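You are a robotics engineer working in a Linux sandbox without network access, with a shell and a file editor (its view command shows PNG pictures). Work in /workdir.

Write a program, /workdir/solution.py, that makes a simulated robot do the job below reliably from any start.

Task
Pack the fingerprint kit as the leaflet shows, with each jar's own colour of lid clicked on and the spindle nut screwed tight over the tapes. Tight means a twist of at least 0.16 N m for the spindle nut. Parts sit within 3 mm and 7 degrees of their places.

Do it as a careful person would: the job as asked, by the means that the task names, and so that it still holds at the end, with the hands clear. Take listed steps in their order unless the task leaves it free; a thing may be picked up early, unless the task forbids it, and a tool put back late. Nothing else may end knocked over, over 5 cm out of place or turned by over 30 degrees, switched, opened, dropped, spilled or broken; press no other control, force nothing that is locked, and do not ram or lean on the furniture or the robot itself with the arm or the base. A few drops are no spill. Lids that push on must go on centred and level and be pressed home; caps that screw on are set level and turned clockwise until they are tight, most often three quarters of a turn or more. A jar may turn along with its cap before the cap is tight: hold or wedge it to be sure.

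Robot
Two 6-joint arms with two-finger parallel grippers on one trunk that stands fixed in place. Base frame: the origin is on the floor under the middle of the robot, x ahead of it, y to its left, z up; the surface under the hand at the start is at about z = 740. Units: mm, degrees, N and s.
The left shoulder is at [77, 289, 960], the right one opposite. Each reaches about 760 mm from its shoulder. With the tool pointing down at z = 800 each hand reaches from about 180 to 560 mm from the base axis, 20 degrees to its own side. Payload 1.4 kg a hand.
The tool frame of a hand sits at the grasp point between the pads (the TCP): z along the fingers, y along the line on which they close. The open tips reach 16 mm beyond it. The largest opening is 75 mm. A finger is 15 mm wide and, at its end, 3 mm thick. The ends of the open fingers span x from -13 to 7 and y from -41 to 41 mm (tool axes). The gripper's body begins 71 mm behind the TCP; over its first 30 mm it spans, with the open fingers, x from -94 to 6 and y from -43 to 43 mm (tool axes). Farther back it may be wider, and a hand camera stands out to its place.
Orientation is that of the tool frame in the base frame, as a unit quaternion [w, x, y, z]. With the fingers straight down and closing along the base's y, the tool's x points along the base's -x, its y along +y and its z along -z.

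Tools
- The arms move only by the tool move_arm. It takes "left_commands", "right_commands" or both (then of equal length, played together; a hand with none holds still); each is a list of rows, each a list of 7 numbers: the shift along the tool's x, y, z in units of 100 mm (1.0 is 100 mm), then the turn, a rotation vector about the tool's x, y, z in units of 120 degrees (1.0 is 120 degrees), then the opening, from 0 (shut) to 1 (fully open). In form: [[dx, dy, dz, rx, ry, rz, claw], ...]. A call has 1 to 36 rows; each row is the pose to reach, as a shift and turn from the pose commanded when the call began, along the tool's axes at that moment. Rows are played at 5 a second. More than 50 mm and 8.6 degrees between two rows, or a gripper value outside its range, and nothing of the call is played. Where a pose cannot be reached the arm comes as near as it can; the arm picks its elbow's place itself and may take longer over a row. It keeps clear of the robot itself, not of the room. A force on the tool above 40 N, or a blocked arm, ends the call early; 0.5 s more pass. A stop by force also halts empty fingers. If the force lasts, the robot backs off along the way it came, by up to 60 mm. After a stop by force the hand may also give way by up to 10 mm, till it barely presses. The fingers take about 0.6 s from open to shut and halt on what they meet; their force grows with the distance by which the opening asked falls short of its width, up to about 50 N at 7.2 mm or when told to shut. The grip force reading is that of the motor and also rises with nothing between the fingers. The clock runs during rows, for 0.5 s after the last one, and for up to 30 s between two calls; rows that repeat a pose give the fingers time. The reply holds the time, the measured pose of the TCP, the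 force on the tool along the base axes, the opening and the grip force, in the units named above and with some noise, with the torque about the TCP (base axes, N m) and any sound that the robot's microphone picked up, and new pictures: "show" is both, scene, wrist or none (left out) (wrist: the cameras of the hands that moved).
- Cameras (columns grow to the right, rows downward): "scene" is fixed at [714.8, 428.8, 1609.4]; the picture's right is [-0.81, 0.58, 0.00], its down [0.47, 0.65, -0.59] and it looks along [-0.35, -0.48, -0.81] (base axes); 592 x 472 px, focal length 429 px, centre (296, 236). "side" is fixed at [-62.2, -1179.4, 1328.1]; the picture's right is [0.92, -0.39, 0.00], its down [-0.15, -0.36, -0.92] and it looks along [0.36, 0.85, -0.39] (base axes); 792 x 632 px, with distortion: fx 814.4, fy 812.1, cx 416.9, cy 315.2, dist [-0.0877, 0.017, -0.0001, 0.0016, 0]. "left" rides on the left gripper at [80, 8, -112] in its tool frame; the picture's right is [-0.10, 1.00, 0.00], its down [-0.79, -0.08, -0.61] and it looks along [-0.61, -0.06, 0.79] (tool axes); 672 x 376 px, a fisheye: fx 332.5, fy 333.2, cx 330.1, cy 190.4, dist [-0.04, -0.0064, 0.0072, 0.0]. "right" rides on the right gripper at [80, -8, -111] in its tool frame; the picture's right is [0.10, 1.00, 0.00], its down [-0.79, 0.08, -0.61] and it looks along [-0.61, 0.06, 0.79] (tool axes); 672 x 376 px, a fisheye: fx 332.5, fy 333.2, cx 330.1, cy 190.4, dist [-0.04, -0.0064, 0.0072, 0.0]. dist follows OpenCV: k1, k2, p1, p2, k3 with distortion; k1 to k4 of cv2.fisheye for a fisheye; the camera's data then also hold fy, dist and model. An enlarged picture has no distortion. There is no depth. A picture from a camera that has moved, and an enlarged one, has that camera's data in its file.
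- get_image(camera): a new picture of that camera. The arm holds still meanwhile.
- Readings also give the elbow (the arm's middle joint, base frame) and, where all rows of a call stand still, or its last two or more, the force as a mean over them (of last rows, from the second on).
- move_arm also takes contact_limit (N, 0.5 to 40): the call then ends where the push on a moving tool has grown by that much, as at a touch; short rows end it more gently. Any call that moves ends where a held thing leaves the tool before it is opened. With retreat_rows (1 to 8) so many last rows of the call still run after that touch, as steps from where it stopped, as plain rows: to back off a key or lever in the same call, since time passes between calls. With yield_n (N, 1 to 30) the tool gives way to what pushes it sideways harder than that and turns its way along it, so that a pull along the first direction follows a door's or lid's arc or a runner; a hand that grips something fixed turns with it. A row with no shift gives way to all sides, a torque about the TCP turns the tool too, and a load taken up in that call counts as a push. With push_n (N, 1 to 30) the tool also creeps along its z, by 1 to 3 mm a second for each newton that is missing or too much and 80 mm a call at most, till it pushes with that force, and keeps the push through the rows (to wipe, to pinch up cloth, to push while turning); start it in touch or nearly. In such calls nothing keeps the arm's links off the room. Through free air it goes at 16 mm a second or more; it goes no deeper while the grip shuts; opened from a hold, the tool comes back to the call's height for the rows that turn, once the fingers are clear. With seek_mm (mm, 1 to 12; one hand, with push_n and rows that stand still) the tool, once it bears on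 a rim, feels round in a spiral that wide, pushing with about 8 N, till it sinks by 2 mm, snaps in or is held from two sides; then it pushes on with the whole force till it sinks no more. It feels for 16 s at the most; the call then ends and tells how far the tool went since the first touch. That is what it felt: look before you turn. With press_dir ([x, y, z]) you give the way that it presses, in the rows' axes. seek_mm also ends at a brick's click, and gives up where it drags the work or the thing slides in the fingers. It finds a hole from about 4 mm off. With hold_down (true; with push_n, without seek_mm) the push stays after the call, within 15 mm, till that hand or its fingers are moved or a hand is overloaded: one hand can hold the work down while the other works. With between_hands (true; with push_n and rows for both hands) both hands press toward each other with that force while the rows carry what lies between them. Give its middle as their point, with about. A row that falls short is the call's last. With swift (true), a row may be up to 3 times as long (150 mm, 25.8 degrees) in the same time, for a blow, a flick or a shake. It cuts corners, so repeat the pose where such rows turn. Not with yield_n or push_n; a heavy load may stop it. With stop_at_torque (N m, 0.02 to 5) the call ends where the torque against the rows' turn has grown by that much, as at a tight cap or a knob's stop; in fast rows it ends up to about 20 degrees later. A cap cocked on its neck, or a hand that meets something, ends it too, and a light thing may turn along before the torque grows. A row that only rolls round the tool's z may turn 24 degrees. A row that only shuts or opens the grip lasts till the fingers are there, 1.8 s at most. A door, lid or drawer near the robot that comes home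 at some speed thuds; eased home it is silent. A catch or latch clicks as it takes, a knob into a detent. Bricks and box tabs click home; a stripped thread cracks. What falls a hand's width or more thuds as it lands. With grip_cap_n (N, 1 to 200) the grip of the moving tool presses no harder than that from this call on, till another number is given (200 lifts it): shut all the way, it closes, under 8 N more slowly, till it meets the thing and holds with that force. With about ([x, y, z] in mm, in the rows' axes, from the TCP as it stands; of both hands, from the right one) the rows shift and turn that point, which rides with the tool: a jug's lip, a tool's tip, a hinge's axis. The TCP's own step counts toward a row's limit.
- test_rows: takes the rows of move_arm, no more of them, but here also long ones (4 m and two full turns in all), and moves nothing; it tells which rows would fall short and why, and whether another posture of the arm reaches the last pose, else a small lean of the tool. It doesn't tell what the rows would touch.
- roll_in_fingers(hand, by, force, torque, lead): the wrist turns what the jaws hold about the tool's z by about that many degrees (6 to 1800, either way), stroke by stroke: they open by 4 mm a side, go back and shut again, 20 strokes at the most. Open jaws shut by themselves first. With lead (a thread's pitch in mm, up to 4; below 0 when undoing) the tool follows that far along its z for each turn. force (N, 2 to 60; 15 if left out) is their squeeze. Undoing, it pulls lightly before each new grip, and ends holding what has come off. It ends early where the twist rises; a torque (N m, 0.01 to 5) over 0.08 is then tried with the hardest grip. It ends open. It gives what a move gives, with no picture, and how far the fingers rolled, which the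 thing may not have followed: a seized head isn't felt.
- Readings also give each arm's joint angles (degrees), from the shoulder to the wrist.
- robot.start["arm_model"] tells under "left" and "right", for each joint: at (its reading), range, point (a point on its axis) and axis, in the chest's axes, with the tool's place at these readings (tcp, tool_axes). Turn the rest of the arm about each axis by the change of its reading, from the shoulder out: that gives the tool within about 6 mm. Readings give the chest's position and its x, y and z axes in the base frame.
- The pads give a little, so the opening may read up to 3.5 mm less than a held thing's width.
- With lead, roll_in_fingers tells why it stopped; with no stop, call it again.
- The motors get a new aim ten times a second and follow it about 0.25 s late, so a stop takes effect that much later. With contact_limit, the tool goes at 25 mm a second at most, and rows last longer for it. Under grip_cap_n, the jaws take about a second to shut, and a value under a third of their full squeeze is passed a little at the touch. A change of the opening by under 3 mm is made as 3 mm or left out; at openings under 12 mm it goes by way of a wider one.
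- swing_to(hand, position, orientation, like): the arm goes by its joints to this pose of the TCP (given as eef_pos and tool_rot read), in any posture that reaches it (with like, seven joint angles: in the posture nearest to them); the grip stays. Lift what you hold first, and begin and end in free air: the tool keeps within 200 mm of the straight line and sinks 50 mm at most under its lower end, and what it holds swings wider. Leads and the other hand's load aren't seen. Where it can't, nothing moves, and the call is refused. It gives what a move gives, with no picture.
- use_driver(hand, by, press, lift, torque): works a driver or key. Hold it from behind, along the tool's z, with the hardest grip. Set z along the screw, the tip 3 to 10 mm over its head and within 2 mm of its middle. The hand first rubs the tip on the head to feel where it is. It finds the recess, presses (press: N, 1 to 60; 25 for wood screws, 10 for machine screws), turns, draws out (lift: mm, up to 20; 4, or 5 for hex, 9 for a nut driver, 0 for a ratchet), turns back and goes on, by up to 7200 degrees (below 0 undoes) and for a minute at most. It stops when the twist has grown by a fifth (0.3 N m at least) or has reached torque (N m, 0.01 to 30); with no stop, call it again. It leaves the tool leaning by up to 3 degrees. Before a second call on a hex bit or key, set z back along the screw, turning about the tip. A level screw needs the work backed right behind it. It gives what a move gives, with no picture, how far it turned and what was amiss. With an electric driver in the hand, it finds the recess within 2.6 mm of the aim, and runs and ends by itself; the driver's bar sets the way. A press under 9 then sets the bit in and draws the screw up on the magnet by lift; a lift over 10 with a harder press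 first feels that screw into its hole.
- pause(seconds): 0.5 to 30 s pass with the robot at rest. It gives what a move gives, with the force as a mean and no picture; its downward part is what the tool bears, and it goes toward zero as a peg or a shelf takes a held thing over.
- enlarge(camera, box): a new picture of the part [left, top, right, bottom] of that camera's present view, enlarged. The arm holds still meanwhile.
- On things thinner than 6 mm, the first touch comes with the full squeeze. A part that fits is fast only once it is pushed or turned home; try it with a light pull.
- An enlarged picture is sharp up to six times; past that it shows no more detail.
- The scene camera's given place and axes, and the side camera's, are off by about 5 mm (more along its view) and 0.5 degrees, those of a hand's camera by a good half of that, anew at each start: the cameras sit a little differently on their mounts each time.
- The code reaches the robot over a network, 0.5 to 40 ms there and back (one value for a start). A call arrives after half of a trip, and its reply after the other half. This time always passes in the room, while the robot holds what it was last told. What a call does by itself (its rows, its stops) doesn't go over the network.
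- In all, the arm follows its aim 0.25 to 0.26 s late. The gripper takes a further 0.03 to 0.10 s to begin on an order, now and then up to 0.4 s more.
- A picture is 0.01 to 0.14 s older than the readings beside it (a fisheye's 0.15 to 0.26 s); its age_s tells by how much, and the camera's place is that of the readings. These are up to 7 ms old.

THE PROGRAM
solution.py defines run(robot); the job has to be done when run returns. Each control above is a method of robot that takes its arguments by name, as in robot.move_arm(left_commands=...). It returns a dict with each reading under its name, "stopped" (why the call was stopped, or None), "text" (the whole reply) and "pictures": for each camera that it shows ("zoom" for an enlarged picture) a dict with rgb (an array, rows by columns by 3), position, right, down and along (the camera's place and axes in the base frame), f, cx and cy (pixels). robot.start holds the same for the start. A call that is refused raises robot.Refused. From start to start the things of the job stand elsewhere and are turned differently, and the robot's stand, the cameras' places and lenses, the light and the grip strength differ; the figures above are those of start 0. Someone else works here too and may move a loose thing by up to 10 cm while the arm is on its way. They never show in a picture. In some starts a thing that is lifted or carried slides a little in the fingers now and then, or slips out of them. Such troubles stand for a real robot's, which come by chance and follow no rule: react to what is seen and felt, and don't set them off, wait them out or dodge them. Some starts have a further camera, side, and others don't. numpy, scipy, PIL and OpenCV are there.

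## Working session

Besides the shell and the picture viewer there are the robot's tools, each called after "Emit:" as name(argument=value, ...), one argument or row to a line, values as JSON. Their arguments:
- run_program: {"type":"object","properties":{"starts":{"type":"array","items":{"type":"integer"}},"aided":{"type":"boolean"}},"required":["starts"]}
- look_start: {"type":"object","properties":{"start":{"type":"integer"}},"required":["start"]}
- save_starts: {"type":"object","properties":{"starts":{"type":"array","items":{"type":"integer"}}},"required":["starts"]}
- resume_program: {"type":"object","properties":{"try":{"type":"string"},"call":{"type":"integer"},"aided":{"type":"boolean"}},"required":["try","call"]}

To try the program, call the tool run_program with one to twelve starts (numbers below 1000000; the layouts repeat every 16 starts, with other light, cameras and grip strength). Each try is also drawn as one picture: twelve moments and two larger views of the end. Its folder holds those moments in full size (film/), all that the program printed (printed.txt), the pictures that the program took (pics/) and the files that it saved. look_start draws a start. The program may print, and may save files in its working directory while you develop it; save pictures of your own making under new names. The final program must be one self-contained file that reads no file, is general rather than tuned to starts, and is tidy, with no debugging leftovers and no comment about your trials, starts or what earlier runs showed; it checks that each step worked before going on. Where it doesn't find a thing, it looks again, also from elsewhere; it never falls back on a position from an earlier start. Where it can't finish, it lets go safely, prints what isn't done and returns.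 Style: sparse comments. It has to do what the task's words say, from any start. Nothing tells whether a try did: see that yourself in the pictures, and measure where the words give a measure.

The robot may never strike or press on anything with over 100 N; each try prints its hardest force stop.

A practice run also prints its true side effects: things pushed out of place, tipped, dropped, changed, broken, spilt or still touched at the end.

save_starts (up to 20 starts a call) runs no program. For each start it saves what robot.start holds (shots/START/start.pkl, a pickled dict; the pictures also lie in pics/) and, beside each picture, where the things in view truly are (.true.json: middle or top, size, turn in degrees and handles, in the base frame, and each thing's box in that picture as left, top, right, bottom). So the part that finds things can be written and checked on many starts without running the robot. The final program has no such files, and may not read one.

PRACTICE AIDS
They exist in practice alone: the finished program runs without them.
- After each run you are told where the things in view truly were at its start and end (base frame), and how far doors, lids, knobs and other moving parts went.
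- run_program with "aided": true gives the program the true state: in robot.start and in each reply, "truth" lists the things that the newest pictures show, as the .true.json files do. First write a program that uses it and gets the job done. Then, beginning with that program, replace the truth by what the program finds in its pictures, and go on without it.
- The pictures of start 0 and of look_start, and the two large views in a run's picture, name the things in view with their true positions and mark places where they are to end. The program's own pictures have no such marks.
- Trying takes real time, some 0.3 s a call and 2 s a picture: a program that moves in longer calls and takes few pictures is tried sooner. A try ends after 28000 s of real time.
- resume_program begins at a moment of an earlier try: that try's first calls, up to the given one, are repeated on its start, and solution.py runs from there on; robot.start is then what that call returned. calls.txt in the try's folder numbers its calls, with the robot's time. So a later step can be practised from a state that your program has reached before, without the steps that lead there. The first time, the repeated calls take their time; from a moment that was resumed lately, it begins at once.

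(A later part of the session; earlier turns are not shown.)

```bash
cd /workdir && cat src/e_world.py && cat t76.py && cat t75.py && cat offl.py
```

```text
from d_arm import *
#MAIN


# ---------------------------------------------------------------- the kit

Grip = namedtuple('Grip', 'width tips heading')  # height of the fingertips over the foot; heading None: any
# foot: its height at the start; entry: the way into its seat; rests: its middle's height and its turn once fallen over
Kind = namedtuple('Kind', 'shape patch foot entry squeeze grips rests', defaults=[()])
DEPTH = 22
SEATED = [0.6, 0.6, 0.4, 0.7, 0.7, 1.0]
JARS = Kind(JAR, ((20.5, 20.5), 0, 44), 0, DEPTH, 35, [Grip(42, 25, None)])
LIDS = Kind(LID, ((22.4, 22.4), 0, 15), 0, 10, 50, [Grip(44.8, 2.5, None)])
CARDS = Kind(CARD, ((8, 28), 14, 66, False), 8, DEPTH, 18, [Grip(56, 44, 0), Grip(16, 42, 90)], [(8, 90 * Y), (28, 90 * X)])
INKS = CARDS._replace(shape=INK)
TAPES = Kind(TAPE, ((27, 27), 0, 24), 0, 50, 25, [Grip(54, 5, None)])
NUTS = Kind(NUT, ((18, 18), 0, 18), 0, 12, 50, [Grip(36, 4, None), Grip(36, 9, None)])
TORCHES = Kind(TORCH, ((12.5, 12.5), 0, 84), 0, DEPTH, 35, [Grip(28.8, 64, None)], [(13.4, 88 * Y)])
LOUPES = Kind(LOUPE, ((19, 19), 0, 40), 0, DEPTH, 30, [Grip(35, 29, None)], [(19, 90 * Y)])
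BRUSHES = Kind(BRUSH, ((6, 6), 20, 82), 6, DEPTH, 22, [Grip(24, 112, None)], [(9.2, 87.3 * Y)])
WANDS = Kind(WAND, ((8, 8), 82, 102), 6, DEPTH, 35, [Grip(15.8, 80, None)], [(7.2, 88.7 * Y)])
KIT = [  # in the leaflet's order: name, kind, colour, place of the foot on the caddy, what it rests on
    ('black jar', JARS, BLACK, (-125, -40, -DEPTH), None),
    ('white jar', JARS, WHITE, (-60, -40, -DEPTH), None),
    ('red jar', JARS, RED, (5, -40, -DEPTH), None),
    ('black lid', LIDS, BLACK, (-125, -40, 36 - DEPTH), 'black jar'),
    ('white lid', LIDS, WHITE, (-60, -40, 36 - DEPTH), 'white jar'),
    ('red lid', LIDS, RED, (5, -40, 36 - DEPTH), 'red jar'),
    ('white cards', CARDS, WHITE, (66, -40, -DEPTH), None),
    ('black cards', CARDS, BLACK, (104, -40, -DEPTH), None),
    ('ink box', INKS, BLUE, (142, -40, -DEPTH), None),
    ('lower tape', TAPES, YELLOW, (125, 40, 0), None),
    ('upper tape', TAPES._replace(entry=26), YELLOW, (125, 40, 24), 'lower tape'),
    ('spindle nut', NUTS, BLACK, (125, 40, 50), 'upper tape'),
    ('torch', TORCHES, PURPLE, (-5, 42, -DEPTH), None),
    ('loupe', LOUPES, BRASS, (53, 42, -DEPTH), None),
    ('outer brush', BRUSHES, ORANGE, (-140, 42, -DEPTH), None),
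    ('inner brush', BRUSHES, ORANGE, (-98, 42, -DEPTH), None),
    ('wand', WANDS, BLACK, (-56, 42, -DEPTH), None)]


class Thing:
    def __init__(self, belief, name, shape, patch=None):
        self.belief, self.name, self.shape, self.patch = belief, name, shape, patch
        self.block = belief.add(np.ones(6))
        self.base = self.pivot = self.parent = None

    def put(self, T, sigma, parent=None):
        """The uncertainty is about the thing's foot in the parent's axes or, in a hand, about the pads in upright axes."""
        local = T if parent is None else inverse(parent.pose) @ T
        up = local[:3, 2]
        self.pivot = pose(PAD, np.c_[np.cross(Y, up), Y, up]) if isinstance(parent, Arm) else pose(local[:3, 3])
        self.base, self.parent = inverse(self.pivot) @ local, parent
        self.belief.fade(self.block, 0, sigma)

    def local(self, x):
        return self.pivot @ from_twist(x[..., self.block]) @ self.base

    def locate(self, x):
        return self.local(x) if self.parent is None else self.parent.locate(x) @ self.local(x)

    @property
    def pose(self):
        return self.locate(self.belief.mean)

    @property
    def known(self):
        return self.base is not None


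class Part(Thing):
    def __init__(self, belief, name, kind, colour, seat, support):
        super().__init__(belief, name, kind.shape, Patch(colour, *kind.patch))
        self.kind, self.seat, self.support = kind, pose(seat), support
        self.is_round, self.is_slim, self.done = kind.grips[0].heading is None, kind in (BRUSHES, WANDS), False
        self.middle = kind.shape.solids[:, [2, 5]].sum(1).max() / 2 * Z
        self.rests = [pose(height * Z, rotation(turn)) @ pose(-self.middle) for height, turn in kind.rests]
        self.origin, self.last, self.denied = None, None, []

    @property
    def lies(self):
        return lean_of(self.pose) > 45

    def lose(self):
        self.last, self.base = self.pose[:3, 3], None

    def deny(self, reason):
        self.lose()
        self.denied.append(self.last)
        raise Failure(reason)

    def stand(self, T, spread):
        lean = 1.0 if self.kind.foot else 0.05
        self.put(T, [spread, spread, 0.1 + lean / 3, lean, lean, 0.01 if self.is_round and lean_of(T) < 45 else spread])


class FixedCamera:
    def __init__(self, belief, name, picture):
        self.name, self.picture = name, picture
        self.block = belief.add([7, 7, 7, 0.5, 0.5, 0.5])

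    def camera(self, x, picture):
        place = picture.nominal[:3, 3]
        return pose(place) @ from_twist(x[..., self.block]) @ pose(-place) @ picture.nominal


class World:
    """What is known of the things on the table, kept up to date from the cameras."""

    def __init__(self, robot):
        self.robot, self.belief = robot, Belief()
        self.arms = [Arm(robot, self.belief, name) for name in SIDES]
        pictures = robot.start['pictures']
        self.cameras = [FixedCamera(self.belief, name, Picture(pictures[name])) for name in ('scene', 'side') if name in pictures]
        self.caddy = Thing(self.belief, 'caddy', CADDY, Patch(GREEN, (170, 80), TABLE - DECK, 0, False))
        self.leaflet = Thing(self.belief, 'leaflet', LEAFLET, Patch(GREEN, (1, 73), 11, 80, False))
        self.racks = [Thing(self.belief, 'brush rack', BRUSH_RACK), Thing(self.belief, 'card rack', CARD_RACK)]
        self.parts = {row[0]: Part(self.belief, *row) for row in KIT}

    def things(self, *left_out):
        things = [self.caddy, *self.parts.values(), *self.racks, self.leaflet]
        return [thing for thing in things if thing.known and thing not in left_out]

    def seat(self, part):
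        return self.caddy.pose @ part.seat

    def robot_solids(self, source):
        arms = [group for arm in self.arms for group in arm.solids(whole=arm is not source)]
        return [(pose(2 * (X + Z)), FURNITURE.solids[1:])] + arms

    def view(self, source, picture):
        return View(picture, source.camera(self.belief.mean, picture), Solids(self.robot_solids(source)))

    def fit(self, source, picture, thing, blinds):
        relative = lambda x: inverse(source.camera(x, picture)) @ thing.locate(x)
        to_camera = inverse(source.camera(self.belief.mean, picture))
        # The line where a part enters the caddy looks like its foot, so the deck hides a little more than it does.
        groups = blinds + [(raised(other.pose, 2.5 * (other is self.caddy)), other.shape.cores) for other in self.things(thing)]
        fit = Fit(picture, thing.shape, *self.belief.predict(relative), Solids([(to_camera @ T, rows) for T, rows in groups]))
        fit.source = source
        share, count = (0.55, 60) if thing is self.caddy else (0.36 if isinstance(source, Arm) else 0.6, 20)
        agrees = fit.share > share + 0.03 * fit.surprise and fit.surprise < 9
        fit.good, fit.amiss = agrees and fit.count >= count, not agrees and fit.size >= count
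        fit.plain = fit.good and fit.share > 0.5
        log('     ', source.name, thing.name, 'ok' if fit.good else 'NO', 'share', fit.share, 'n', fit.count, 'of', fit.size, 'sur', fit.surprise, to_twist(inverse(fit.guess) @ fit.pose)) if fit.count and not getattr(self, 'quiet', 0) else 0  #DBG
        return fit, relative

    def weigh(self, shots, thing, doubts=()):
        """Fits a thing to pictures and learns from them. A doubt is a way in which it may have shifted, with a cost."""
        belief, options = self.belief, []
        before, blinds = (belief.mean, belief.cov), [self.robot_solids(source) for source, _ in shots]
        for block, cost, shift, sigma in [(thing.block, 0, 0, np.zeros(6)), *doubts]:
            if options and cost + max(option[0] for option in options) >= 24 * sum(fit.size >= 12 for fit in options[0][1]):
                continue
            belief.mean, belief.cov = (value.copy() for value in before)
            belief.mean[block] += shift
            belief.loosen(block, sigma)
            fits = []
            self.quiet = bool(options)  #DBG
            for shot, solids in zip(shots, blinds):
                fit, relative = self.fit(*shot, thing, solids)
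                fit.shifted = bool(options)
                fits.append(fit)
                if fit.good:
                    belief.update(relative, fit.pose, fit.information, fit.pull)
            if not options or any(fit.good for fit in fits):
                merit = sum(map(Fit.merit, fits, options[0][1] if options else fits))
                options.append((merit - cost, fits, (belief.mean, belief.cov)))
        self.quiet = False  #DBG
        _, fits, (belief.mean, belief.cov) = max(options, key=lambda option: option[0])
        if fits[0].shifted: log('    DOUBT', thing.name, '+'.join(f.source.name for f in fits), 'share', np.array([f.share for f in options[0][1]]), np.array([f.share for f in fits]), 'merit', options[0][0], _, to_twist(inverse(options[0][1][0].guess) @ fits[0].pose))  #DBG
        for fit in fits: self.draw(fit.picture, fit)  #DBG
        return fits

    def observe(self, source, picture, things):
        for thing in things:
            self.weigh([(source, picture)], thing)
        if not getattr(self, 'hush', 0): self.save(source, picture)  #DBG

    def draw(self, picture, fit):  #DBG
        if not hasattr(picture, 'drawn'): picture.drawn = cv2.resize((255 * (picture.rgb[:, :, ::-1] / 255) ** 0.7).astype(np.uint8), None, fx=1.5, fy=1.5, interpolation=cv2.INTER_CUBIC)  #DBG
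        if fit.count:  #DBG
            for (u, v), hit in zip(picture.project(apply(fit.pose, fit.rows[:, 0])) * 1.5 + 0.25, fit.hits): cv2.circle(picture.drawn, (int(u * 4), int(v * 4)), 3, ((0, 255, 0) if fit.good else (255, 255, 0)) if hit else (0, 0, 255), -1, cv2.LINE_AA, 2)  #DBG
    def dump(self, *args, name=None):  #DBG
        file = name or 'd%03d.pkl' % self.shots  #DBG
        robots = [self.robot] + [a.robot for a in self.arms]; self.robot = self.arms[0].robot = self.arms[1].robot = None  #DBG
        def state(o): return {k: v for k, v in vars(o).items() if isinstance(v, (np.ndarray, float, bool, int, type(None)))}  #DBG
        things = [self.caddy, *self.parts.values(), *self.racks, self.leaflet]  #DBG
        name = lambda o: o and o.name  #DBG
        pickle.dump(dict(args=args, belief=state(self.belief), world=state(self), arms=[(state(a), name(a.load)) for a in self.arms], things=[(state(t), name(t.parent)) for t in things]), open(file, 'wb'))  #DBG
        self.robot, self.arms[0].robot, self.arms[1].robot = robots  #DBG
    def restore(self, file):  #DBG
        d = pickle.load(open(file, 'rb')); things = [self.caddy, *self.parts.values(), *self.racks, self.leaflet]; by = {o.name: o for o in things + self.arms}  #DBG
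        vars(self.belief).update(d['belief']); vars(self).update({k: v for k, v in d['world'].items() if k != 'robot'})  #DBG
        for a, (st, load) in zip(self.arms, d['arms']): st.pop('robot', 0); vars(a).update(st); a.load = by.get(load)  #DBG
        for t, (st, parent) in zip(things, d['things']): vars(t).update(st); t.parent = by.get(parent)  #DBG
        return d['args']  #DBG
    def save(self, source, picture):  #DBG
        self.shots = getattr(self, 'shots', 0) + 1  #DBG
        log('   shot', self.shots, 't', max(float(a.clock) for a in self.arms))  #DBG
        if hasattr(picture, 'drawn'): cv2.imwrite('s%03d.jpg' % self.shots, picture.drawn, [cv2.IMWRITE_JPEG_QUALITY, 85])  #DBG

    def snap(self, source):
        reply = self.robot.get_image(camera=source.name); self.truth = np.array(reply.get('truth') or [], object); return Picture(reply['pictures'][source.name])  #DBG
        return Picture(self.robot.get_image(camera=source.name)['pictures'][source.name])

    def zoom(self, source, point, size):
        """An enlarged picture, so many mm wide, around a point; None if the camera doesn't show it."""
        place = source.camera(self.belief.mean, source.picture)
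        local = apply(inverse(place), point[None])
        centre = source.picture.project(local)[0]
        if local[0, 2] < 20 or not source.picture.holds(centre):
            return None
        half = np.minimum(max(size * source.picture.focal[0] / norm(local), source.picture.size[0] / 6), source.picture.size) / 2
        centre = np.clip(centre, half, source.picture.size - half)
        box = [int(value) for value in (*(centre - half), *(centre + half))]
        return Picture(self.robot.enlarge(camera=source.name, box=box)['pictures']['zoom'])

    def examine(self, part, doubts, arm=None, thorough=False):
        """Measures a part with a hand's camera and, unless that plainly shows it unmoved, with the fixed ones too.

        Returns the fits of the part and those of the caddy."""
        doubts, shots, decks = [(part.block, *doubt) for doubt in doubts], [], []
        neighbours = [thing for thing in self.things(part, self.caddy, self.leaflet) if norm((thing.pose - part.pose)[:2, 3]) < 130]
        for source in [arm] * bool(arm) + self.cameras:
            picture = self.snap(arm) if source is arm else self.zoom(source, locus(part.pose, 25 * Z), 220)
            if picture:
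                shots.append((source, picture))
                decks += self.weigh(shots[-1:], self.caddy, [(arm.wander, 4, 0, 5 * WANDER)] if source is arm else ())
                self.hush = True  #DBG
                self.observe(source, picture, neighbours)
                self.hush = False  #DBG
            if source is arm and part.parent is arm: self.dump(source.name, part.name, picture.nominal, name='h%03d.pkl' % (self.shots + 1))  #DBG
            if source is arm and not thorough:
                before = self.belief.mean, self.belief.cov
                fits = self.weigh(shots, part, doubts)
                if fits[0].plain and not fits[0].shifted:
                    self.save(*shots[0])  #DBG
                    return fits, decks
                self.belief.mean, self.belief.cov = before
        fits = self.weigh(shots, part, doubts); [self.save(*shot) for shot in shots]; return fits, decks  #DBG
        return self.weigh(shots, part, doubts), decks

    def confirm(self, part, doubts, arm=None):
        """Measures a part anew; false if edges and colour speak against its being there."""
        fits = [fit for fit in self.examine(part, doubts, arm)[0] if fit.size >= 20]
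        if not fits or any(fit.plain for fit in fits):
            return True
        colour = part.patch.match([self.view(fit.source, fit.picture) for fit in fits], part.pose[None])[0]
        log('  colour', colour, 'share', [round(float(fit.share), 2) for fit in fits], [fit.size for fit in fits])  #DBG
        return max(fit.share + 0.1 * fit.good for fit in fits) + max(colour, 0) / 2 > 0.55

    def check_mount(self, arm, picture):
        relative = lambda x: inverse(arm.camera(x, picture)) @ arm.locate(x)
        fit = Fit(picture, finger_shape(arm.width), *self.belief.predict(relative), Solids([]))
        if fit.share > 0.6: pickle.dump(dict(arm=arm.name, q=arm.q, play=arm.play, thing='fingers', pose=fit.pose, info=fit.information, pull=fit.pull, nominal=picture.nominal, t=float(arm.clock)), open('fits.pkl', 'ab'))  #DBG
        if fit.share > 0.6:
            self.belief.update(relative, fit.pose, 0.3 * fit.information, 0.3 * fit.pull)
from offl import *
run='073_start144'
f=sorted(glob.glob(f'/workdir/runs/{run}/h*.pkl'))[0].split('/')[-1]
w=world(run,f); arm=w.arms[1]; p=arm.load; print(p.name)
for aside in (0,2,5,-5):
    T=w.seat(p)@pose([0,aside,0])
    turns=spin(Z,np.array([0.,180])); poses=w.holding(arm,T@turns); obs=w.obstacles(arm,p)
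    print(aside,'clears',w.clears(arm,poses),[w.rate(arm,raised(poses,s),arm.width+SPARE,DEPTH+25,obs) for s in (1,4,8)], arm.leeway(arm.solve(poses)))
    for P in poses:
        gaps,far=w.gaps(arm,P[None],hand_spheres(arm.side,arm.width+12),Solids(obs)); i=np.argsort(gaps[0])[:3]; print('    ',heading_of(P),gaps[0,i],far[0,i],i)
T=w.seat(p)@pose([0,5,0]); P=w.holding(arm,T@turns)[1]
for h in (0,20,47,60,72,85,97):
    Q=raised(P,h); gaps,far=w.gaps(arm,Q[None],hand_spheres(arm.side,arm.width+12),Solids(obs)); i=np.argmin(gaps[0]/(1.5+.05*far[0]))
    print(h,backward(arm.side,Q),arm.solve(Q),arm.leeway(arm.solve(Q)),gaps[0,i],far[0,i],i,gaps.shape)
from offl import *
run='071_start144'
w=world(run,'d481.pkl'); p=w.parts['white cards']; p.put(w.seat(p),SEATED,w.caddy)
it=iter([glob.glob(f'/workdir/runs/{run}/pics/{n}_*.png')[0] for n in (1186,1187,1188)])
w.snap=lambda s: load_pic(next(it)); w.zoom=lambda *a: load_pic(next(it))
orig=Fit.merit
def merit(s,r):
    m=orig(s,r)
    if s.shape is CARD and s.size: print('   merit %.1f share %.2f size %d len %.1f score %.1f sur %.1f good %s'%(m,s.share,s.size,s.length,s.score,s.surprise,s.good), to_twist(inverse(r.guess)@s.pose))
    return m
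Fit.merit=merit
verbose(False)
w.inspect(p,w.arms[1])
import sys; sys.path.insert(0,'/workdir/src')
from h_job import *
import a_geom, e_world, d_arm, f_survey, g_plan, h_job, json, glob
from PIL import Image
def plog(*a): print(*['%.2f' % v if isinstance(v, (float, np.floating)) else v for v in a])
def verbose(on=True):
    for m in (a_geom, e_world, d_arm, f_survey, g_plan, h_job): m.log = plog if on else (lambda *a: 0)
class R:
    class Refused(Exception): pass
    def __init__(s, n): s.start = pickle.load(open(f'/workdir/shots/{n}/start.pkl', 'rb'))
def load_pic(f):
    d = json.load(open(f[:-4] + '.json')); d['rgb'] = np.array(Image.open(f).convert('RGB')); return Picture(d)
def pics(run): return sorted(glob.glob(f'/workdir/runs/{run}/pics/*.png'))
def world(run, dump, cls=None):
    r = R(0); side = any('side' in f for f in pics(run))
    if not side: r.start['pictures'].pop('side')
    w = (cls or Packer)(r); w.args = w.restore(f'/workdir/runs/{run}/{dump}')
    World.save = lambda s, source, picture: cv2.imwrite('/workdir/v/o.png', picture.drawn) if hasattr(picture, 'drawn') else 0
    verbose(); return w
```

```bash
cd /workdir && cat src/c1_track.py && diff -r src old/src_076 && echo same; ls runs | tail -15
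```

```text
from b_shapes import *
#MAIN


# ---------------------------------------------------------------- fitting shapes to pictures

STEP = 1e-3
NUDGES = from_twist(np.vstack([np.zeros(6), STEP * np.eye(6)]))


def image_edges(picture, T, rows):
    """Pixels of the edge points and their normals, which point to the darker side where that is known."""
    points = rows[:, 0]
    pixels, ahead, aside = picture.project(apply(T, np.stack([points, points + 0.1 * rows[:, 1], points + 0.1 * rows[:, 2]])))
    normals = unit(ahead - pixels)[:, ::-1] * [-1, 1]
    return pixels, np.where(((aside - pixels) * normals).sum(1, keepdims=True) < 0, -normals, normals)


def pixel_rates(picture, T, points):
    pixels = picture.project(apply(T @ NUDGES, points))
    return np.moveaxis(pixels[1:] - pixels[0], 0, -1) / STEP


def contrast(before, after, darkens):
    step = before - after
    size = np.where(darkens, np.maximum(step.mean(-1), 0), norm(step, axis=-1) / 1.7)
    return size, ((before + after).mean(-1) / 2 + 0.03) ** -0.6


def find_edges(picture, pixels, normals, darkens, reach):
    """Offsets along the normals to the likeliest edges, and how strong those are."""
    offsets = np.arange(-np.ceil(reach) - 1.5, np.ceil(reach) + 1.6, 0.5)
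    line = pixels[:, None] + normals[:, None] * offsets[:, None]
    aside = 1.5 * (normals[:, None, ::-1] * [-1, 1])
    values = sample(picture.linear, np.stack([line - aside, line, line + aside])).mean(0)
    size, gain = contrast(values[:, :-4], values[:, 4:], darkens[:, None])
    offsets = offsets[3:-3]
    peak = (size[:, 1:-1] >= size[:, 2:]) & (size[:, 1:-1] > size[:, :-2])
    strength = np.where(peak, (size * gain)[:, 1:-1], 0)
    j = (np.sqrt(strength) * np.exp(-(offsets / reach) ** 2)).argmax(1)
    i = np.arange(len(j))
    a, b, c = size[i, j], size[i, j + 1], size[i, j + 2]
    return offsets[j] + np.clip(0.25 * (a - c) / np.minimum(a - 2 * b + c, -1e-9), -0.5, 0.5), strength[i, j]


def best_shift(picture, pixels, normals, darkens, spread):
    """The shift in the picture, within the given covariance, that lays most edge points on edges."""
    reach = np.minimum(3.5 * np.sqrt(np.diag(spread)), 200) + 1
    step = max(1.0, np.sqrt(reach.prod()) / 14)
    shift, score = np.zeros(2), 0
    image = picture.linear if step < 2.5 else cv2.GaussianBlur(picture.linear, (0, 0), step / 2.5)
    for step, reach, image in ((step, reach, image), (max(1.0, step / 3), np.full(2, step), picture.linear)):
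        shifts = shift + grid(*[step * np.arange(-n, n + 1) for n in (reach / step).astype(int)])
        spots = pixels + shifts[:, None]
        size, gain = contrast(*sample(image, np.stack([spots - step * normals, spots + step * normals])), darkens)
        scores = (np.minimum(size * gain, 0.35) / 0.35 * picture.holds(spots)).mean(1)
        scores -= 0.006 * (shifts @ np.linalg.inv(spread + np.eye(2)) * shifts).sum(1)
        shift, score = shifts[scores.argmax()], scores.max()
    return shift, score


class Fit:
    """The pose of a shape in a picture, starting from a guess with a known covariance in the shape's frame."""

    FAINT, SWELL = 0.05, 0.2

    def __init__(self, picture, shape, guess, spread, others):
        self.picture, self.shape, self.guess, self.others = picture, shape, guess, others
        self.spread = spread + 1e-8 * np.eye(6)
        self.pose, self.count, self.share, self.surprise, self.length, self.score = guess, 0, 0.0, 0.0, 0.0, 0.0
        rows = self.visible(guess)
        self.size = len(rows)
        if len(rows) >= 12:
            self.refine(self.search(rows[::len(rows) // 120 + 1]))

    def visible(self, T):
        rows = self.shape.outline(inverse(T)[:3, 3])
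        points = apply(T, rows[:, 0])
        keep = self.picture.holds(self.picture.project(points)) & (points[:, 2] > 20)
        return rows[keep][~self.others.hide(np.zeros(3), points[keep], 1.5)]

    def search(self, rows):
        rates = pixel_rates(self.picture, self.guess, rows[:, 0])
        mean_rate = rates.mean(0)
        shift_spread = mean_rate @ self.spread @ mean_rate.T
        gain = self.spread @ mean_rate.T @ np.linalg.inv(shift_spread + 0.01 * np.eye(2))
        rest = self.spread - gain @ mean_rate @ self.spread
        warp = np.sqrt(np.einsum('nai,ij,naj', rates, rest, rates) / len(rows))
        count = int(min(40, warp ** 2 / 2)) + 1
        draws = np.random.default_rng(0).multivariate_normal(np.zeros(6), rest, count, check_valid='ignore')
        draws[0] = 0
        found = []
        for draw in draws:
            edges = image_edges(self.picture, self.guess @ from_twist(draw), rows)
            shift, score = best_shift(self.picture, *edges, rows[:, 2].any(1), shift_spread)
            found.append((score, draw, edges[0] + shift))
        _, state, target = max(found, key=lambda item: item[0])
        for _ in range(2):
            state = state + gain @ (target - image_edges(self.picture, self.guess @ from_twist(state), rows)[0]).mean(0)
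        self.reach = np.clip(2 + 1.5 * warp, 3, 12)
        return state

    def refine(self, state):
        """Besides the pose, it allows for an outline that looks a little too wide or too slim all round."""
        prior = np.linalg.inv(np.pad(self.spread, (0, 1)) + np.diag([0] * 6 + [self.SWELL ** 2]))
        for reach in np.geomspace(self.reach, 2, 3 + int(self.reach / 3)):
            T = self.guess @ from_twist(state)
            rows = self.visible(T)
            if len(rows) < 12:
                return
            pixels, normals = image_edges(self.picture, T, rows)
            offsets, strength = find_edges(self.picture, pixels, normals, rows[:, 2].any(1), reach)
            rates = np.einsum('na,nai->ni', normals, pixel_rates(self.picture, T, rows[:, 0]))
            noise = np.hypot(0.25, 0.1 * norm(rates[:, :3], axis=1))
            trust = np.clip(strength / self.FAINT - 0.7, 0, 1) * min(1, 40 / len(rows)) / noise ** 2
            rates = np.c_[rates, np.sign(((pixels - pixels.mean(0)) * normals).sum(1))]
            step = np.zeros(7)
            for scale in (reach / 2, reach / 3, reach / 4, reach / 4):
                weights = trust / (1 + ((offsets - rates @ step) / np.maximum(scale, 1.3 * noise)) ** 2) ** 1.5
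                normal = rates.T @ (weights[:, None] * rates)
                step = np.linalg.solve(normal + prior, rates.T @ (weights * offsets) - prior[:, :6] @ state)
            state = to_twist(from_twist(state) @ from_twist(step[:6]))
        misses = offsets - rates @ step
        self.information = (normal - np.outer(normal[6], normal[6]) / (normal + prior)[6, 6])[:6, :6]
        self.pose, self.pull = self.guess @ from_twist(state), rates.T[:6] @ (weights * misses)
        hits, gaps = (abs(misses) < 2.5 * noise) & (strength > self.FAINT), pixels[:, None] - pixels
        self.rows, self.hits = rows, hits  #DBG
        lengths = 1 / np.exp(-(gaps ** 2).sum(-1) / 144 - (gaps * normals).sum(-1) ** 2 / 2.25).sum(1)  # each line counts once
        self.count, self.share, self.length, self.score = hits.sum(), hits.mean(), lengths.sum(), lengths @ (hits - 0.4)
        self.surprise = np.sqrt(state @ prior[:6, :6] @ state)

    def merit(self, rival):
        return min(rival.size, 30) / 0.6 * self.score / max(self.length, rival.length, 1e-6) - self.surprise ** 2 / 2


class Belief:
    """One Gaussian over the errors of the arms and cameras and the poses of all things."""

    def __init__(self):
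        self.mean, self.cov = np.zeros(0), np.zeros((0, 0))

    def add(self, sigma):
        block = slice(len(self.mean), len(self.mean) + len(sigma))
        self.mean, self.cov = np.pad(self.mean, (0, len(sigma))), np.pad(self.cov, (0, len(sigma)))
        self.fade(block, 0, sigma)
        return block

    def fade(self, block, keep, sigma):
        keep = np.broadcast_to(keep, len(sigma))
        self.mean[block] *= keep
        self.cov[block] *= keep[:, None]
        self.cov[:, block] *= keep
        self.cov[block, block] += np.diag((1 - keep ** 2) * np.square(sigma))

    def loosen(self, block, sigma):
        self.cov[block, block] += np.diag(np.square(sigma))

    def linearise(self, function, origin=None):
        poses = function(self.mean + np.vstack([0 * self.mean, STEP * np.eye(len(self.mean))]))
        twists = to_twist(inverse(poses[0] if origin is None else origin) @ poses)
        return poses[0], twists[0], (twists[1:] - twists[0]).T / STEP

    def predict(self, function):
        T, _, rates = self.linearise(function)
        return T, rates @ self.cov @ rates.T

    def update(self, function, seen, information, pull=np.zeros(6)):
        start = self.mean
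        for _ in range(5):
            _, miss, rates = self.linearise(function, seen)
            gain = self.cov @ rates.T @ np.linalg.inv(np.eye(6) + information @ rates @ self.cov @ rates.T)
            before, self.mean = self.mean, start + gain @ (pull - information @ (miss + rates @ (start - self.mean)))
            if abs(rates @ (self.mean - before)).max() < 0.5:
                break
        self.cov = self.cov - gain @ information @ rates @ self.cov
        self.cov = (self.cov + self.cov.T) / 2
same
073_start144
074_start144
075_start144
076_start213
076_start214
076_start215
076_start216
076_start217
076_start218
076_start219
076_start220
076_start221
076_start222
076_start223
076_start224
```

```bash
cd /workdir && grep -n -B14 "FAILURE" runs/076_start216/log.txt | cut -c1-200 | head -120; ls runs/076_start216 | grep -v '^s[0-9]' | grep -v '^h[0-9]' | head -60
```

```text
225-direct 12.69
226-plan black jar 12.69 left Grip(width=42, tips=25, heading=None) pitch -25.00 heading 36.00 site None q [-34.27  61.37  66.09  72.35  89.19   5.1 ]
227-  travel left [357.67 488.92 830.75] via 0.00 0.00 830.75 800.00 2.09 [1. 1. 1.]
228-      left red lid ok share 0.66 n 33 of 50 sur 1.50 [-1.32  0.37 -0.67 -0.08  0.01 -0.01]
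229-      left black jar NO share 0.19 n 32 of 164 sur 1.39 [ 0.36  0.28  1.24  0.06 -0.04 -0.  ]
230-      scene red lid ok share 0.91 n 69 of 76 sur 1.42 [-0.07  0.03  0.07  0.01  0.01 -0.  ]
231-      side red lid ok share 0.80 n 60 of 75 sur 0.89 [-0.05  0.02 -0.01  0.   -0.    0.  ]
232-      left black jar NO share 0.19 n 32 of 165 sur 1.30 [ 0.31  0.3   1.22  0.06 -0.05  0.02]
233-      scene black jar NO share 0.07 n 11 of 159 sur 0.55 [ 0.04 -0.   -0.05 -0.    0.   -0.  ]
234-      side black jar NO share 0.06 n 9 of 159 sur 0.03 [-0.  0.  0. -0.  0.  0.]
235-   shot 35 t 109.70
236-   shot 36 t 109.70
237-   shot 37 t 109.70
238-  colour -0.05 share [0.19, 0.07, 0.06] [165, 159, 159]
239:FAILURE black jar it is not where it was seen 
--
1584-   shot 201 t 1154.00
1585-   shot 202 t 1154.00
1586-  seated black cards [0.45 0.49 0.42] 0.25 caddy [319.89 -43.16 774.17]
1587-      scene caddy NO share 0.06 n 5 of 90 sur 0.13 [-0.01 -0.    0.01  0.   -0.   -0.  ]
1588-      scene white cards NO share 0.55 n 36 of 66 sur 1.15 [ 0.03 -0.06  0.07 -0.07 -0.01 -0.01]
1589-      scene black cards ok share 0.69 n 40 of 58 sur 0.86 [ 0.01  0.    0.04 -0.02  0.01 -0.01]
1590-      scene upper tape NO share 0.17 n 9 of 54 sur 0.69 [-0.   -0.02  0.05 -0.01  0.01  0.  ]
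1591-      scene spindle nut NO share 0.16 n 11 of 68 sur 0.15 [-0.   -0.01  0.01  0.    0.   -0.  ]
1592-      scene loupe NO share 0.17 n 5 of 34 sur 3.49 [ 0.2   0.05 -0.69 -0.24 -0.   -0.02]
1593-      side caddy NO share 0.33 n 28 of 84 sur 0.42 [-0.   -0.01 -0.01  0.    0.   -0.  ]
1594-      scene ink box NO share 0.43 n 22 of 51 sur 0.96 [-0.01  0.1  -0.02  0.07  0.01 -0.01]
1595-   shot 203 t 1154.00
1596-   shot 204 t 1154.00
1597-  colour -0.02 share [0.43] [51]
1598:FAILURE ink box it did not stay in its place 
--
1869-      scene white cards ok share 0.71 n 47 of 66 sur 1.58 [ 0.01 -0.03  0.06 -0.01 -0.01 -0.01]
1870-      scene upper tape NO share 0.14 n 6 of 44 sur 0.26 [-0.   -0.01  0.01 -0.01  0.    0.01]
1871-      scene loupe NO share 0.15 n 5 of 34 sur 0.29 [ 0.02  0.02  0.    0.02 -0.02  0.  ]
1872-      scene inner brush NO share 0.25 n 19 of 75 sur 0.91 [ 0.02  0.08 -0.05  0.03 -0.01  0.  ]
1873-      side caddy NO share 0.54 n 94 of 177 sur 0.61 [-0.01 -0.01 -0.02  0.    0.   -0.  ]
1874-      side white lid NO share 0.63 n 47 of 75 sur 1.38 [ 0.   -0.03 -0.02  0.01  0.02 -0.01]
1875-      side red lid NO share 0.35 n 23 of 65 sur 0.82 [-0.02  0.01 -0.01 -0.02  0.01 -0.01]
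1876-      side inner brush NO share 0.27 n 37 of 136 sur 0.17 [ 0.    0.02 -0.    0.01 -0.   -0.  ]
1877-      side wand NO share 0.32 n 25 of 77 sur 1.71 [-0.02 -0.08 -0.07 -0.01  0.01 -0.03]
1878-      scene torch NO share 0.39 n 35 of 90 sur 1.04 [ 0.03  0.   -0.03  0.   -0.    0.02]
1879-      side torch NO share 0.25 n 26 of 104 sur 1.02 [ 0.02 -0.02 -0.06 -0.01  0.   -0.01]
1880-   shot 233 t 1230.30
1881-   shot 234 t 1230.30
1882-  colour 0.30 share [0.39, 0.25] [90, 104]
1883:FAILURE torch it did not stay in its place 
--
2139-      scene white cards NO share 0.58 n 38 of 66 sur 1.09 [ 0.01 -0.02  0.04 -0.01 -0.01 -0.01]
2140-      scene black cards ok share 0.71 n 41 of 58 sur 0.83 [ 0.   -0.    0.01  0.01 -0.01 -0.  ]
2141-      scene ink box ok share 1.00 n 51 of 51 sur 2.74 [-0.02 -0.03  0.01  0.07  0.01  0.06]
2142-      scene upper tape NO share 0.24 n 13 of 60 sur 0.31 [ 0.01  0.   -0.01  0.    0.01 -0.01]
2143-      scene spindle nut NO share 0.35 n 24 of 68 sur 0.56 [ 0.01 -0.01  0.01  0.01  0.01 -0.01]
2144-      scene torch ok share 0.93 n 84 of 90 sur 1.26 [ 0.3   0.09 -0.06  0.02 -0.24  0.  ]
2145-      side caddy ok share 0.57 n 86 of 151 sur 0.65 [-0.01 -0.01 -0.02 -0.    0.   -0.  ]
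2146-      side red lid NO share 0.44 n 29 of 66 sur 0.91 [-0.02  0.01 -0.01 -0.    0.   -0.01]
2147-      side torch ok share 0.90 n 94 of 104 sur 1.63 [-0.05 -0.03 -0.07 -0.05  0.11 -0.02]
2148-      side wand NO share 0.64 n 50 of 78 sur 1.59 [-0.02 -0.06 -0.05 -0.02  0.    0.01]
2149-      scene loupe NO share 0.27 n 8 of 31 sur 0.42 [ 0.02  0.02  0.    0.02 -0.02  0.  ]
2150-   shot 263 t 1307.50
2151-   shot 264 t 1307.50
2152-  colour -0.08 share [0.27] [31]
2153:FAILURE loupe it did not stay in its place 
--
2755-      scene black cards NO share 0.48 n 28 of 58 sur 0.32 [-0.   -0.    0.01 -0.    0.   -0.  ]
2756-      scene ink box ok share 0.84 n 43 of 51 sur 0.83 [-0.   -0.   -0.03  0.   -0.01 -0.04]
2757-      scene upper tape NO share 0.26 n 21 of 80 sur 0.48 [ 0.01  0.   -0.    0.    0.   -0.01]
2758-      scene spindle nut NO share 0.37 n 25 of 68 sur 0.59 [ 0.01 -0.   -0.    0.01  0.01  0.  ]
2759-      scene torch ok share 0.66 n 60 of 91 sur 1.02 [ 0.03 -0.01 -0.01  0.01 -0.02  0.03]
2760-      scene loupe ok share 0.72 n 23 of 32 sur 2.51 [ 0.19 -0.28  0.31 -0.23  0.03 -0.  ]
2761-      side caddy ok share 0.72 n 112 of 156 sur 0.46 [-0.   -0.   -0.01 -0.    0.    0.  ]
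2762-      side white lid ok share 0.83 n 62 of 75 sur 0.91 [ 0.01 -0.01  0.    0.   -0.   -0.01]
2763-      side red lid ok share 0.67 n 45 of 67 sur 0.88 [-0.02  0.01  0.    0.01 -0.   -0.  ]
2764-      side torch ok share 0.70 n 73 of 104 sur 1.79 [ 0.13 -0.02 -0.06 -0.   -0.07  0.03]
2765-      scene white cards NO share 0.50 n 33 of 66 sur 0.40 [-0.    0.01 -0.    0.01  0.    0.01]
2766-   shot 325 t 1511.80
2767-   shot 326 t 1511.80
2768-  colour -0.08 share [0.5] [66]
2769:FAILURE white cards it did not stay in its place 
--
3264-  seated white cards [-0.43 -0.71 -0.17] 0.41 caddy [321.33 -44.29 774.29]
3265-      scene caddy NO share 0.41 n 43 of 106 sur 0.50 [-0. -0.  0. -0.  0. -0.]
3266-      scene red lid ok share 0.72 n 54 of 75 sur 0.50 [-0.    0.    0.   -0.   -0.    0.01]
3267-      scene white cards NO share 0.48 n 32 of 66 sur 2.13 [-0.03 -0.07  0.1  -0.    0.03 -0.2 ]
3268-      scene ink box ok share 0.86 n 44 of 51 sur 0.20 [ 0.01 -0.01 -0.   -0.01 -0.   -0.01]
3269-      scene upper tape NO share 0.31 n 25 of 80 sur 0.53 [ 0.01  0.   -0.   -0.    0.   -0.01]
3270-      scene spindle nut NO share 0.37 n 25 of 68 sur 0.55 [ 0.01 -0.    0.    0.01  0.    0.  ]
3271-      scene loupe ok share 0.65 n 22 of 34 sur 0.69 [ 0.   -0.01 -0.   -0.01  0.   -0.01]
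3272-      side caddy ok share 0.71 n 80 of 114 sur 0.34 [ 0. -0.  0. -0. -0. -0.]
3273-      side red lid ok share 0.79 n 53 of 67 sur 0.56 [-0.01  0.    0.    0.   -0.   -0.  ]
3274-      scene black cards NO share 0.47 n 27 of 58 sur 0.67 [ 0.    0.   -0.02  0.   -0.    0.  ]
3275-   shot 379 t 1635.90
3276-   shot 380 t 1635.90
3277-  colour 0.07 share [0.47] [58]
3278:FAILURE black cards it did not stay in its place 
calls.txt
d037.pkl
d073.pkl
d083.pkl
d089.pkl
d094.pkl
d099.pkl
d104.pkl
d110.pkl
d118.pkl
d128.pkl
d134.pkl
d142.pkl
d162.pkl
d168.pkl
d176.pkl
d184.pkl
d192.pkl
d204.pkl
d234.pkl
d264.pkl
d298.pkl
d308.pkl
d314.pkl
d326.pkl
d368.pkl
d380.pkl
d420.pkl
film
film.png
fits.pkl
log.txt
pics
printed.txt
solution.py
```

```bash
cd /workdir && cat calls.py mm.py pt.sh; ls runs/076_start216/pics | head -20; ls runs/076_start216/pics | wc -l
```

```text
import sys,pickle,glob,re
d='runs/'+sys.argv[1]
calls=[l.split() for l in open(d+'/calls.txt')]
shot=0
for l in open(d+'/log.txt'):
    if l.startswith('   shot'): shot=int(l.split()[1])
    if l.startswith(('=====','FAILURE')):
        try: s=pickle.load(open(d+'/d%03d.pkl'%shot,'rb'))
        except Exception: continue
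        t=max(float(a[0]['clock']) for a in s['arms'])
        c=[c for c in calls if c[3] in('move_arm','swing_to') and abs(float(c[1])-t)<0.11]
        print(l.strip()[:50].ljust(50),'d%03d'%shot,t,c[:1])
import cv2,numpy as np,sys
# mm.py run cols start:shot ... : montage over several starts
run,cols=sys.argv[1],int(sys.argv[2]);ims=[]
for a in sys.argv[3:]:
    r,n=a.split(':');im=cv2.imread('runs/%s_start%s/s%03d.jpg'%(run,r,int(n)))
    if im is None: continue
    if im.shape[1]==1008: im=im[:470,180:830]
    else: im=cv2.resize(im,None,fx=470/im.shape[0],fy=470/im.shape[0],interpolation=cv2.INTER_AREA);im=np.pad(im,((0,0),(0,max(0,650-im.shape[1])),(0,0)))[:470,:650]
    im=im.copy();cv2.putText(im,a,(5,20),0,0.7,(0,255,255),2);ims.append(im)
while len(ims)%cols: ims.append(0*ims[0])
cv2.imwrite('v/m.png',np.vstack([np.hstack(ims[i:i+cols]) for i in range(0,len(ims),cols)]))
#!/bin/bash
# pt.sh run_start 'part' [-v] : the log of one part
f=runs/$1/log.txt
if [ "$3" = -v ]; then
awk -v p="===== $2" -v n="$2" 'index($0,"=====")==1{on=index($0,p)==1} on && (substr($0,1,6)!="      " || index($0,n) || index($0," caddy "))' $f | grep -v "REPLY {.truth\|joints allow\|REPLY {.stops so\|^direct" | cut -c1-140
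else awk -v p="===== $2" 'index($0,"=====")==1{on=index($0,p)==1} on' $f | grep -v "REPLY {.truth\|joints allow\|^      \|REPLY {'stops so\|^direct\|^   shot\|^found\|travel" | cut -c1-150; fi
000_left.json
000_left.png
000_right.json
000_right.png
000_scene.json
000_scene.png
000_side.json
000_side.png
008_scene.json
008_scene.png
009_side.json
009_side.png
010_zoom.json
010_zoom.png
011_zoom.json
011_zoom.png
012_zoom.json
012_zoom.png
013_zoom.json
013_zoom.png
768
```

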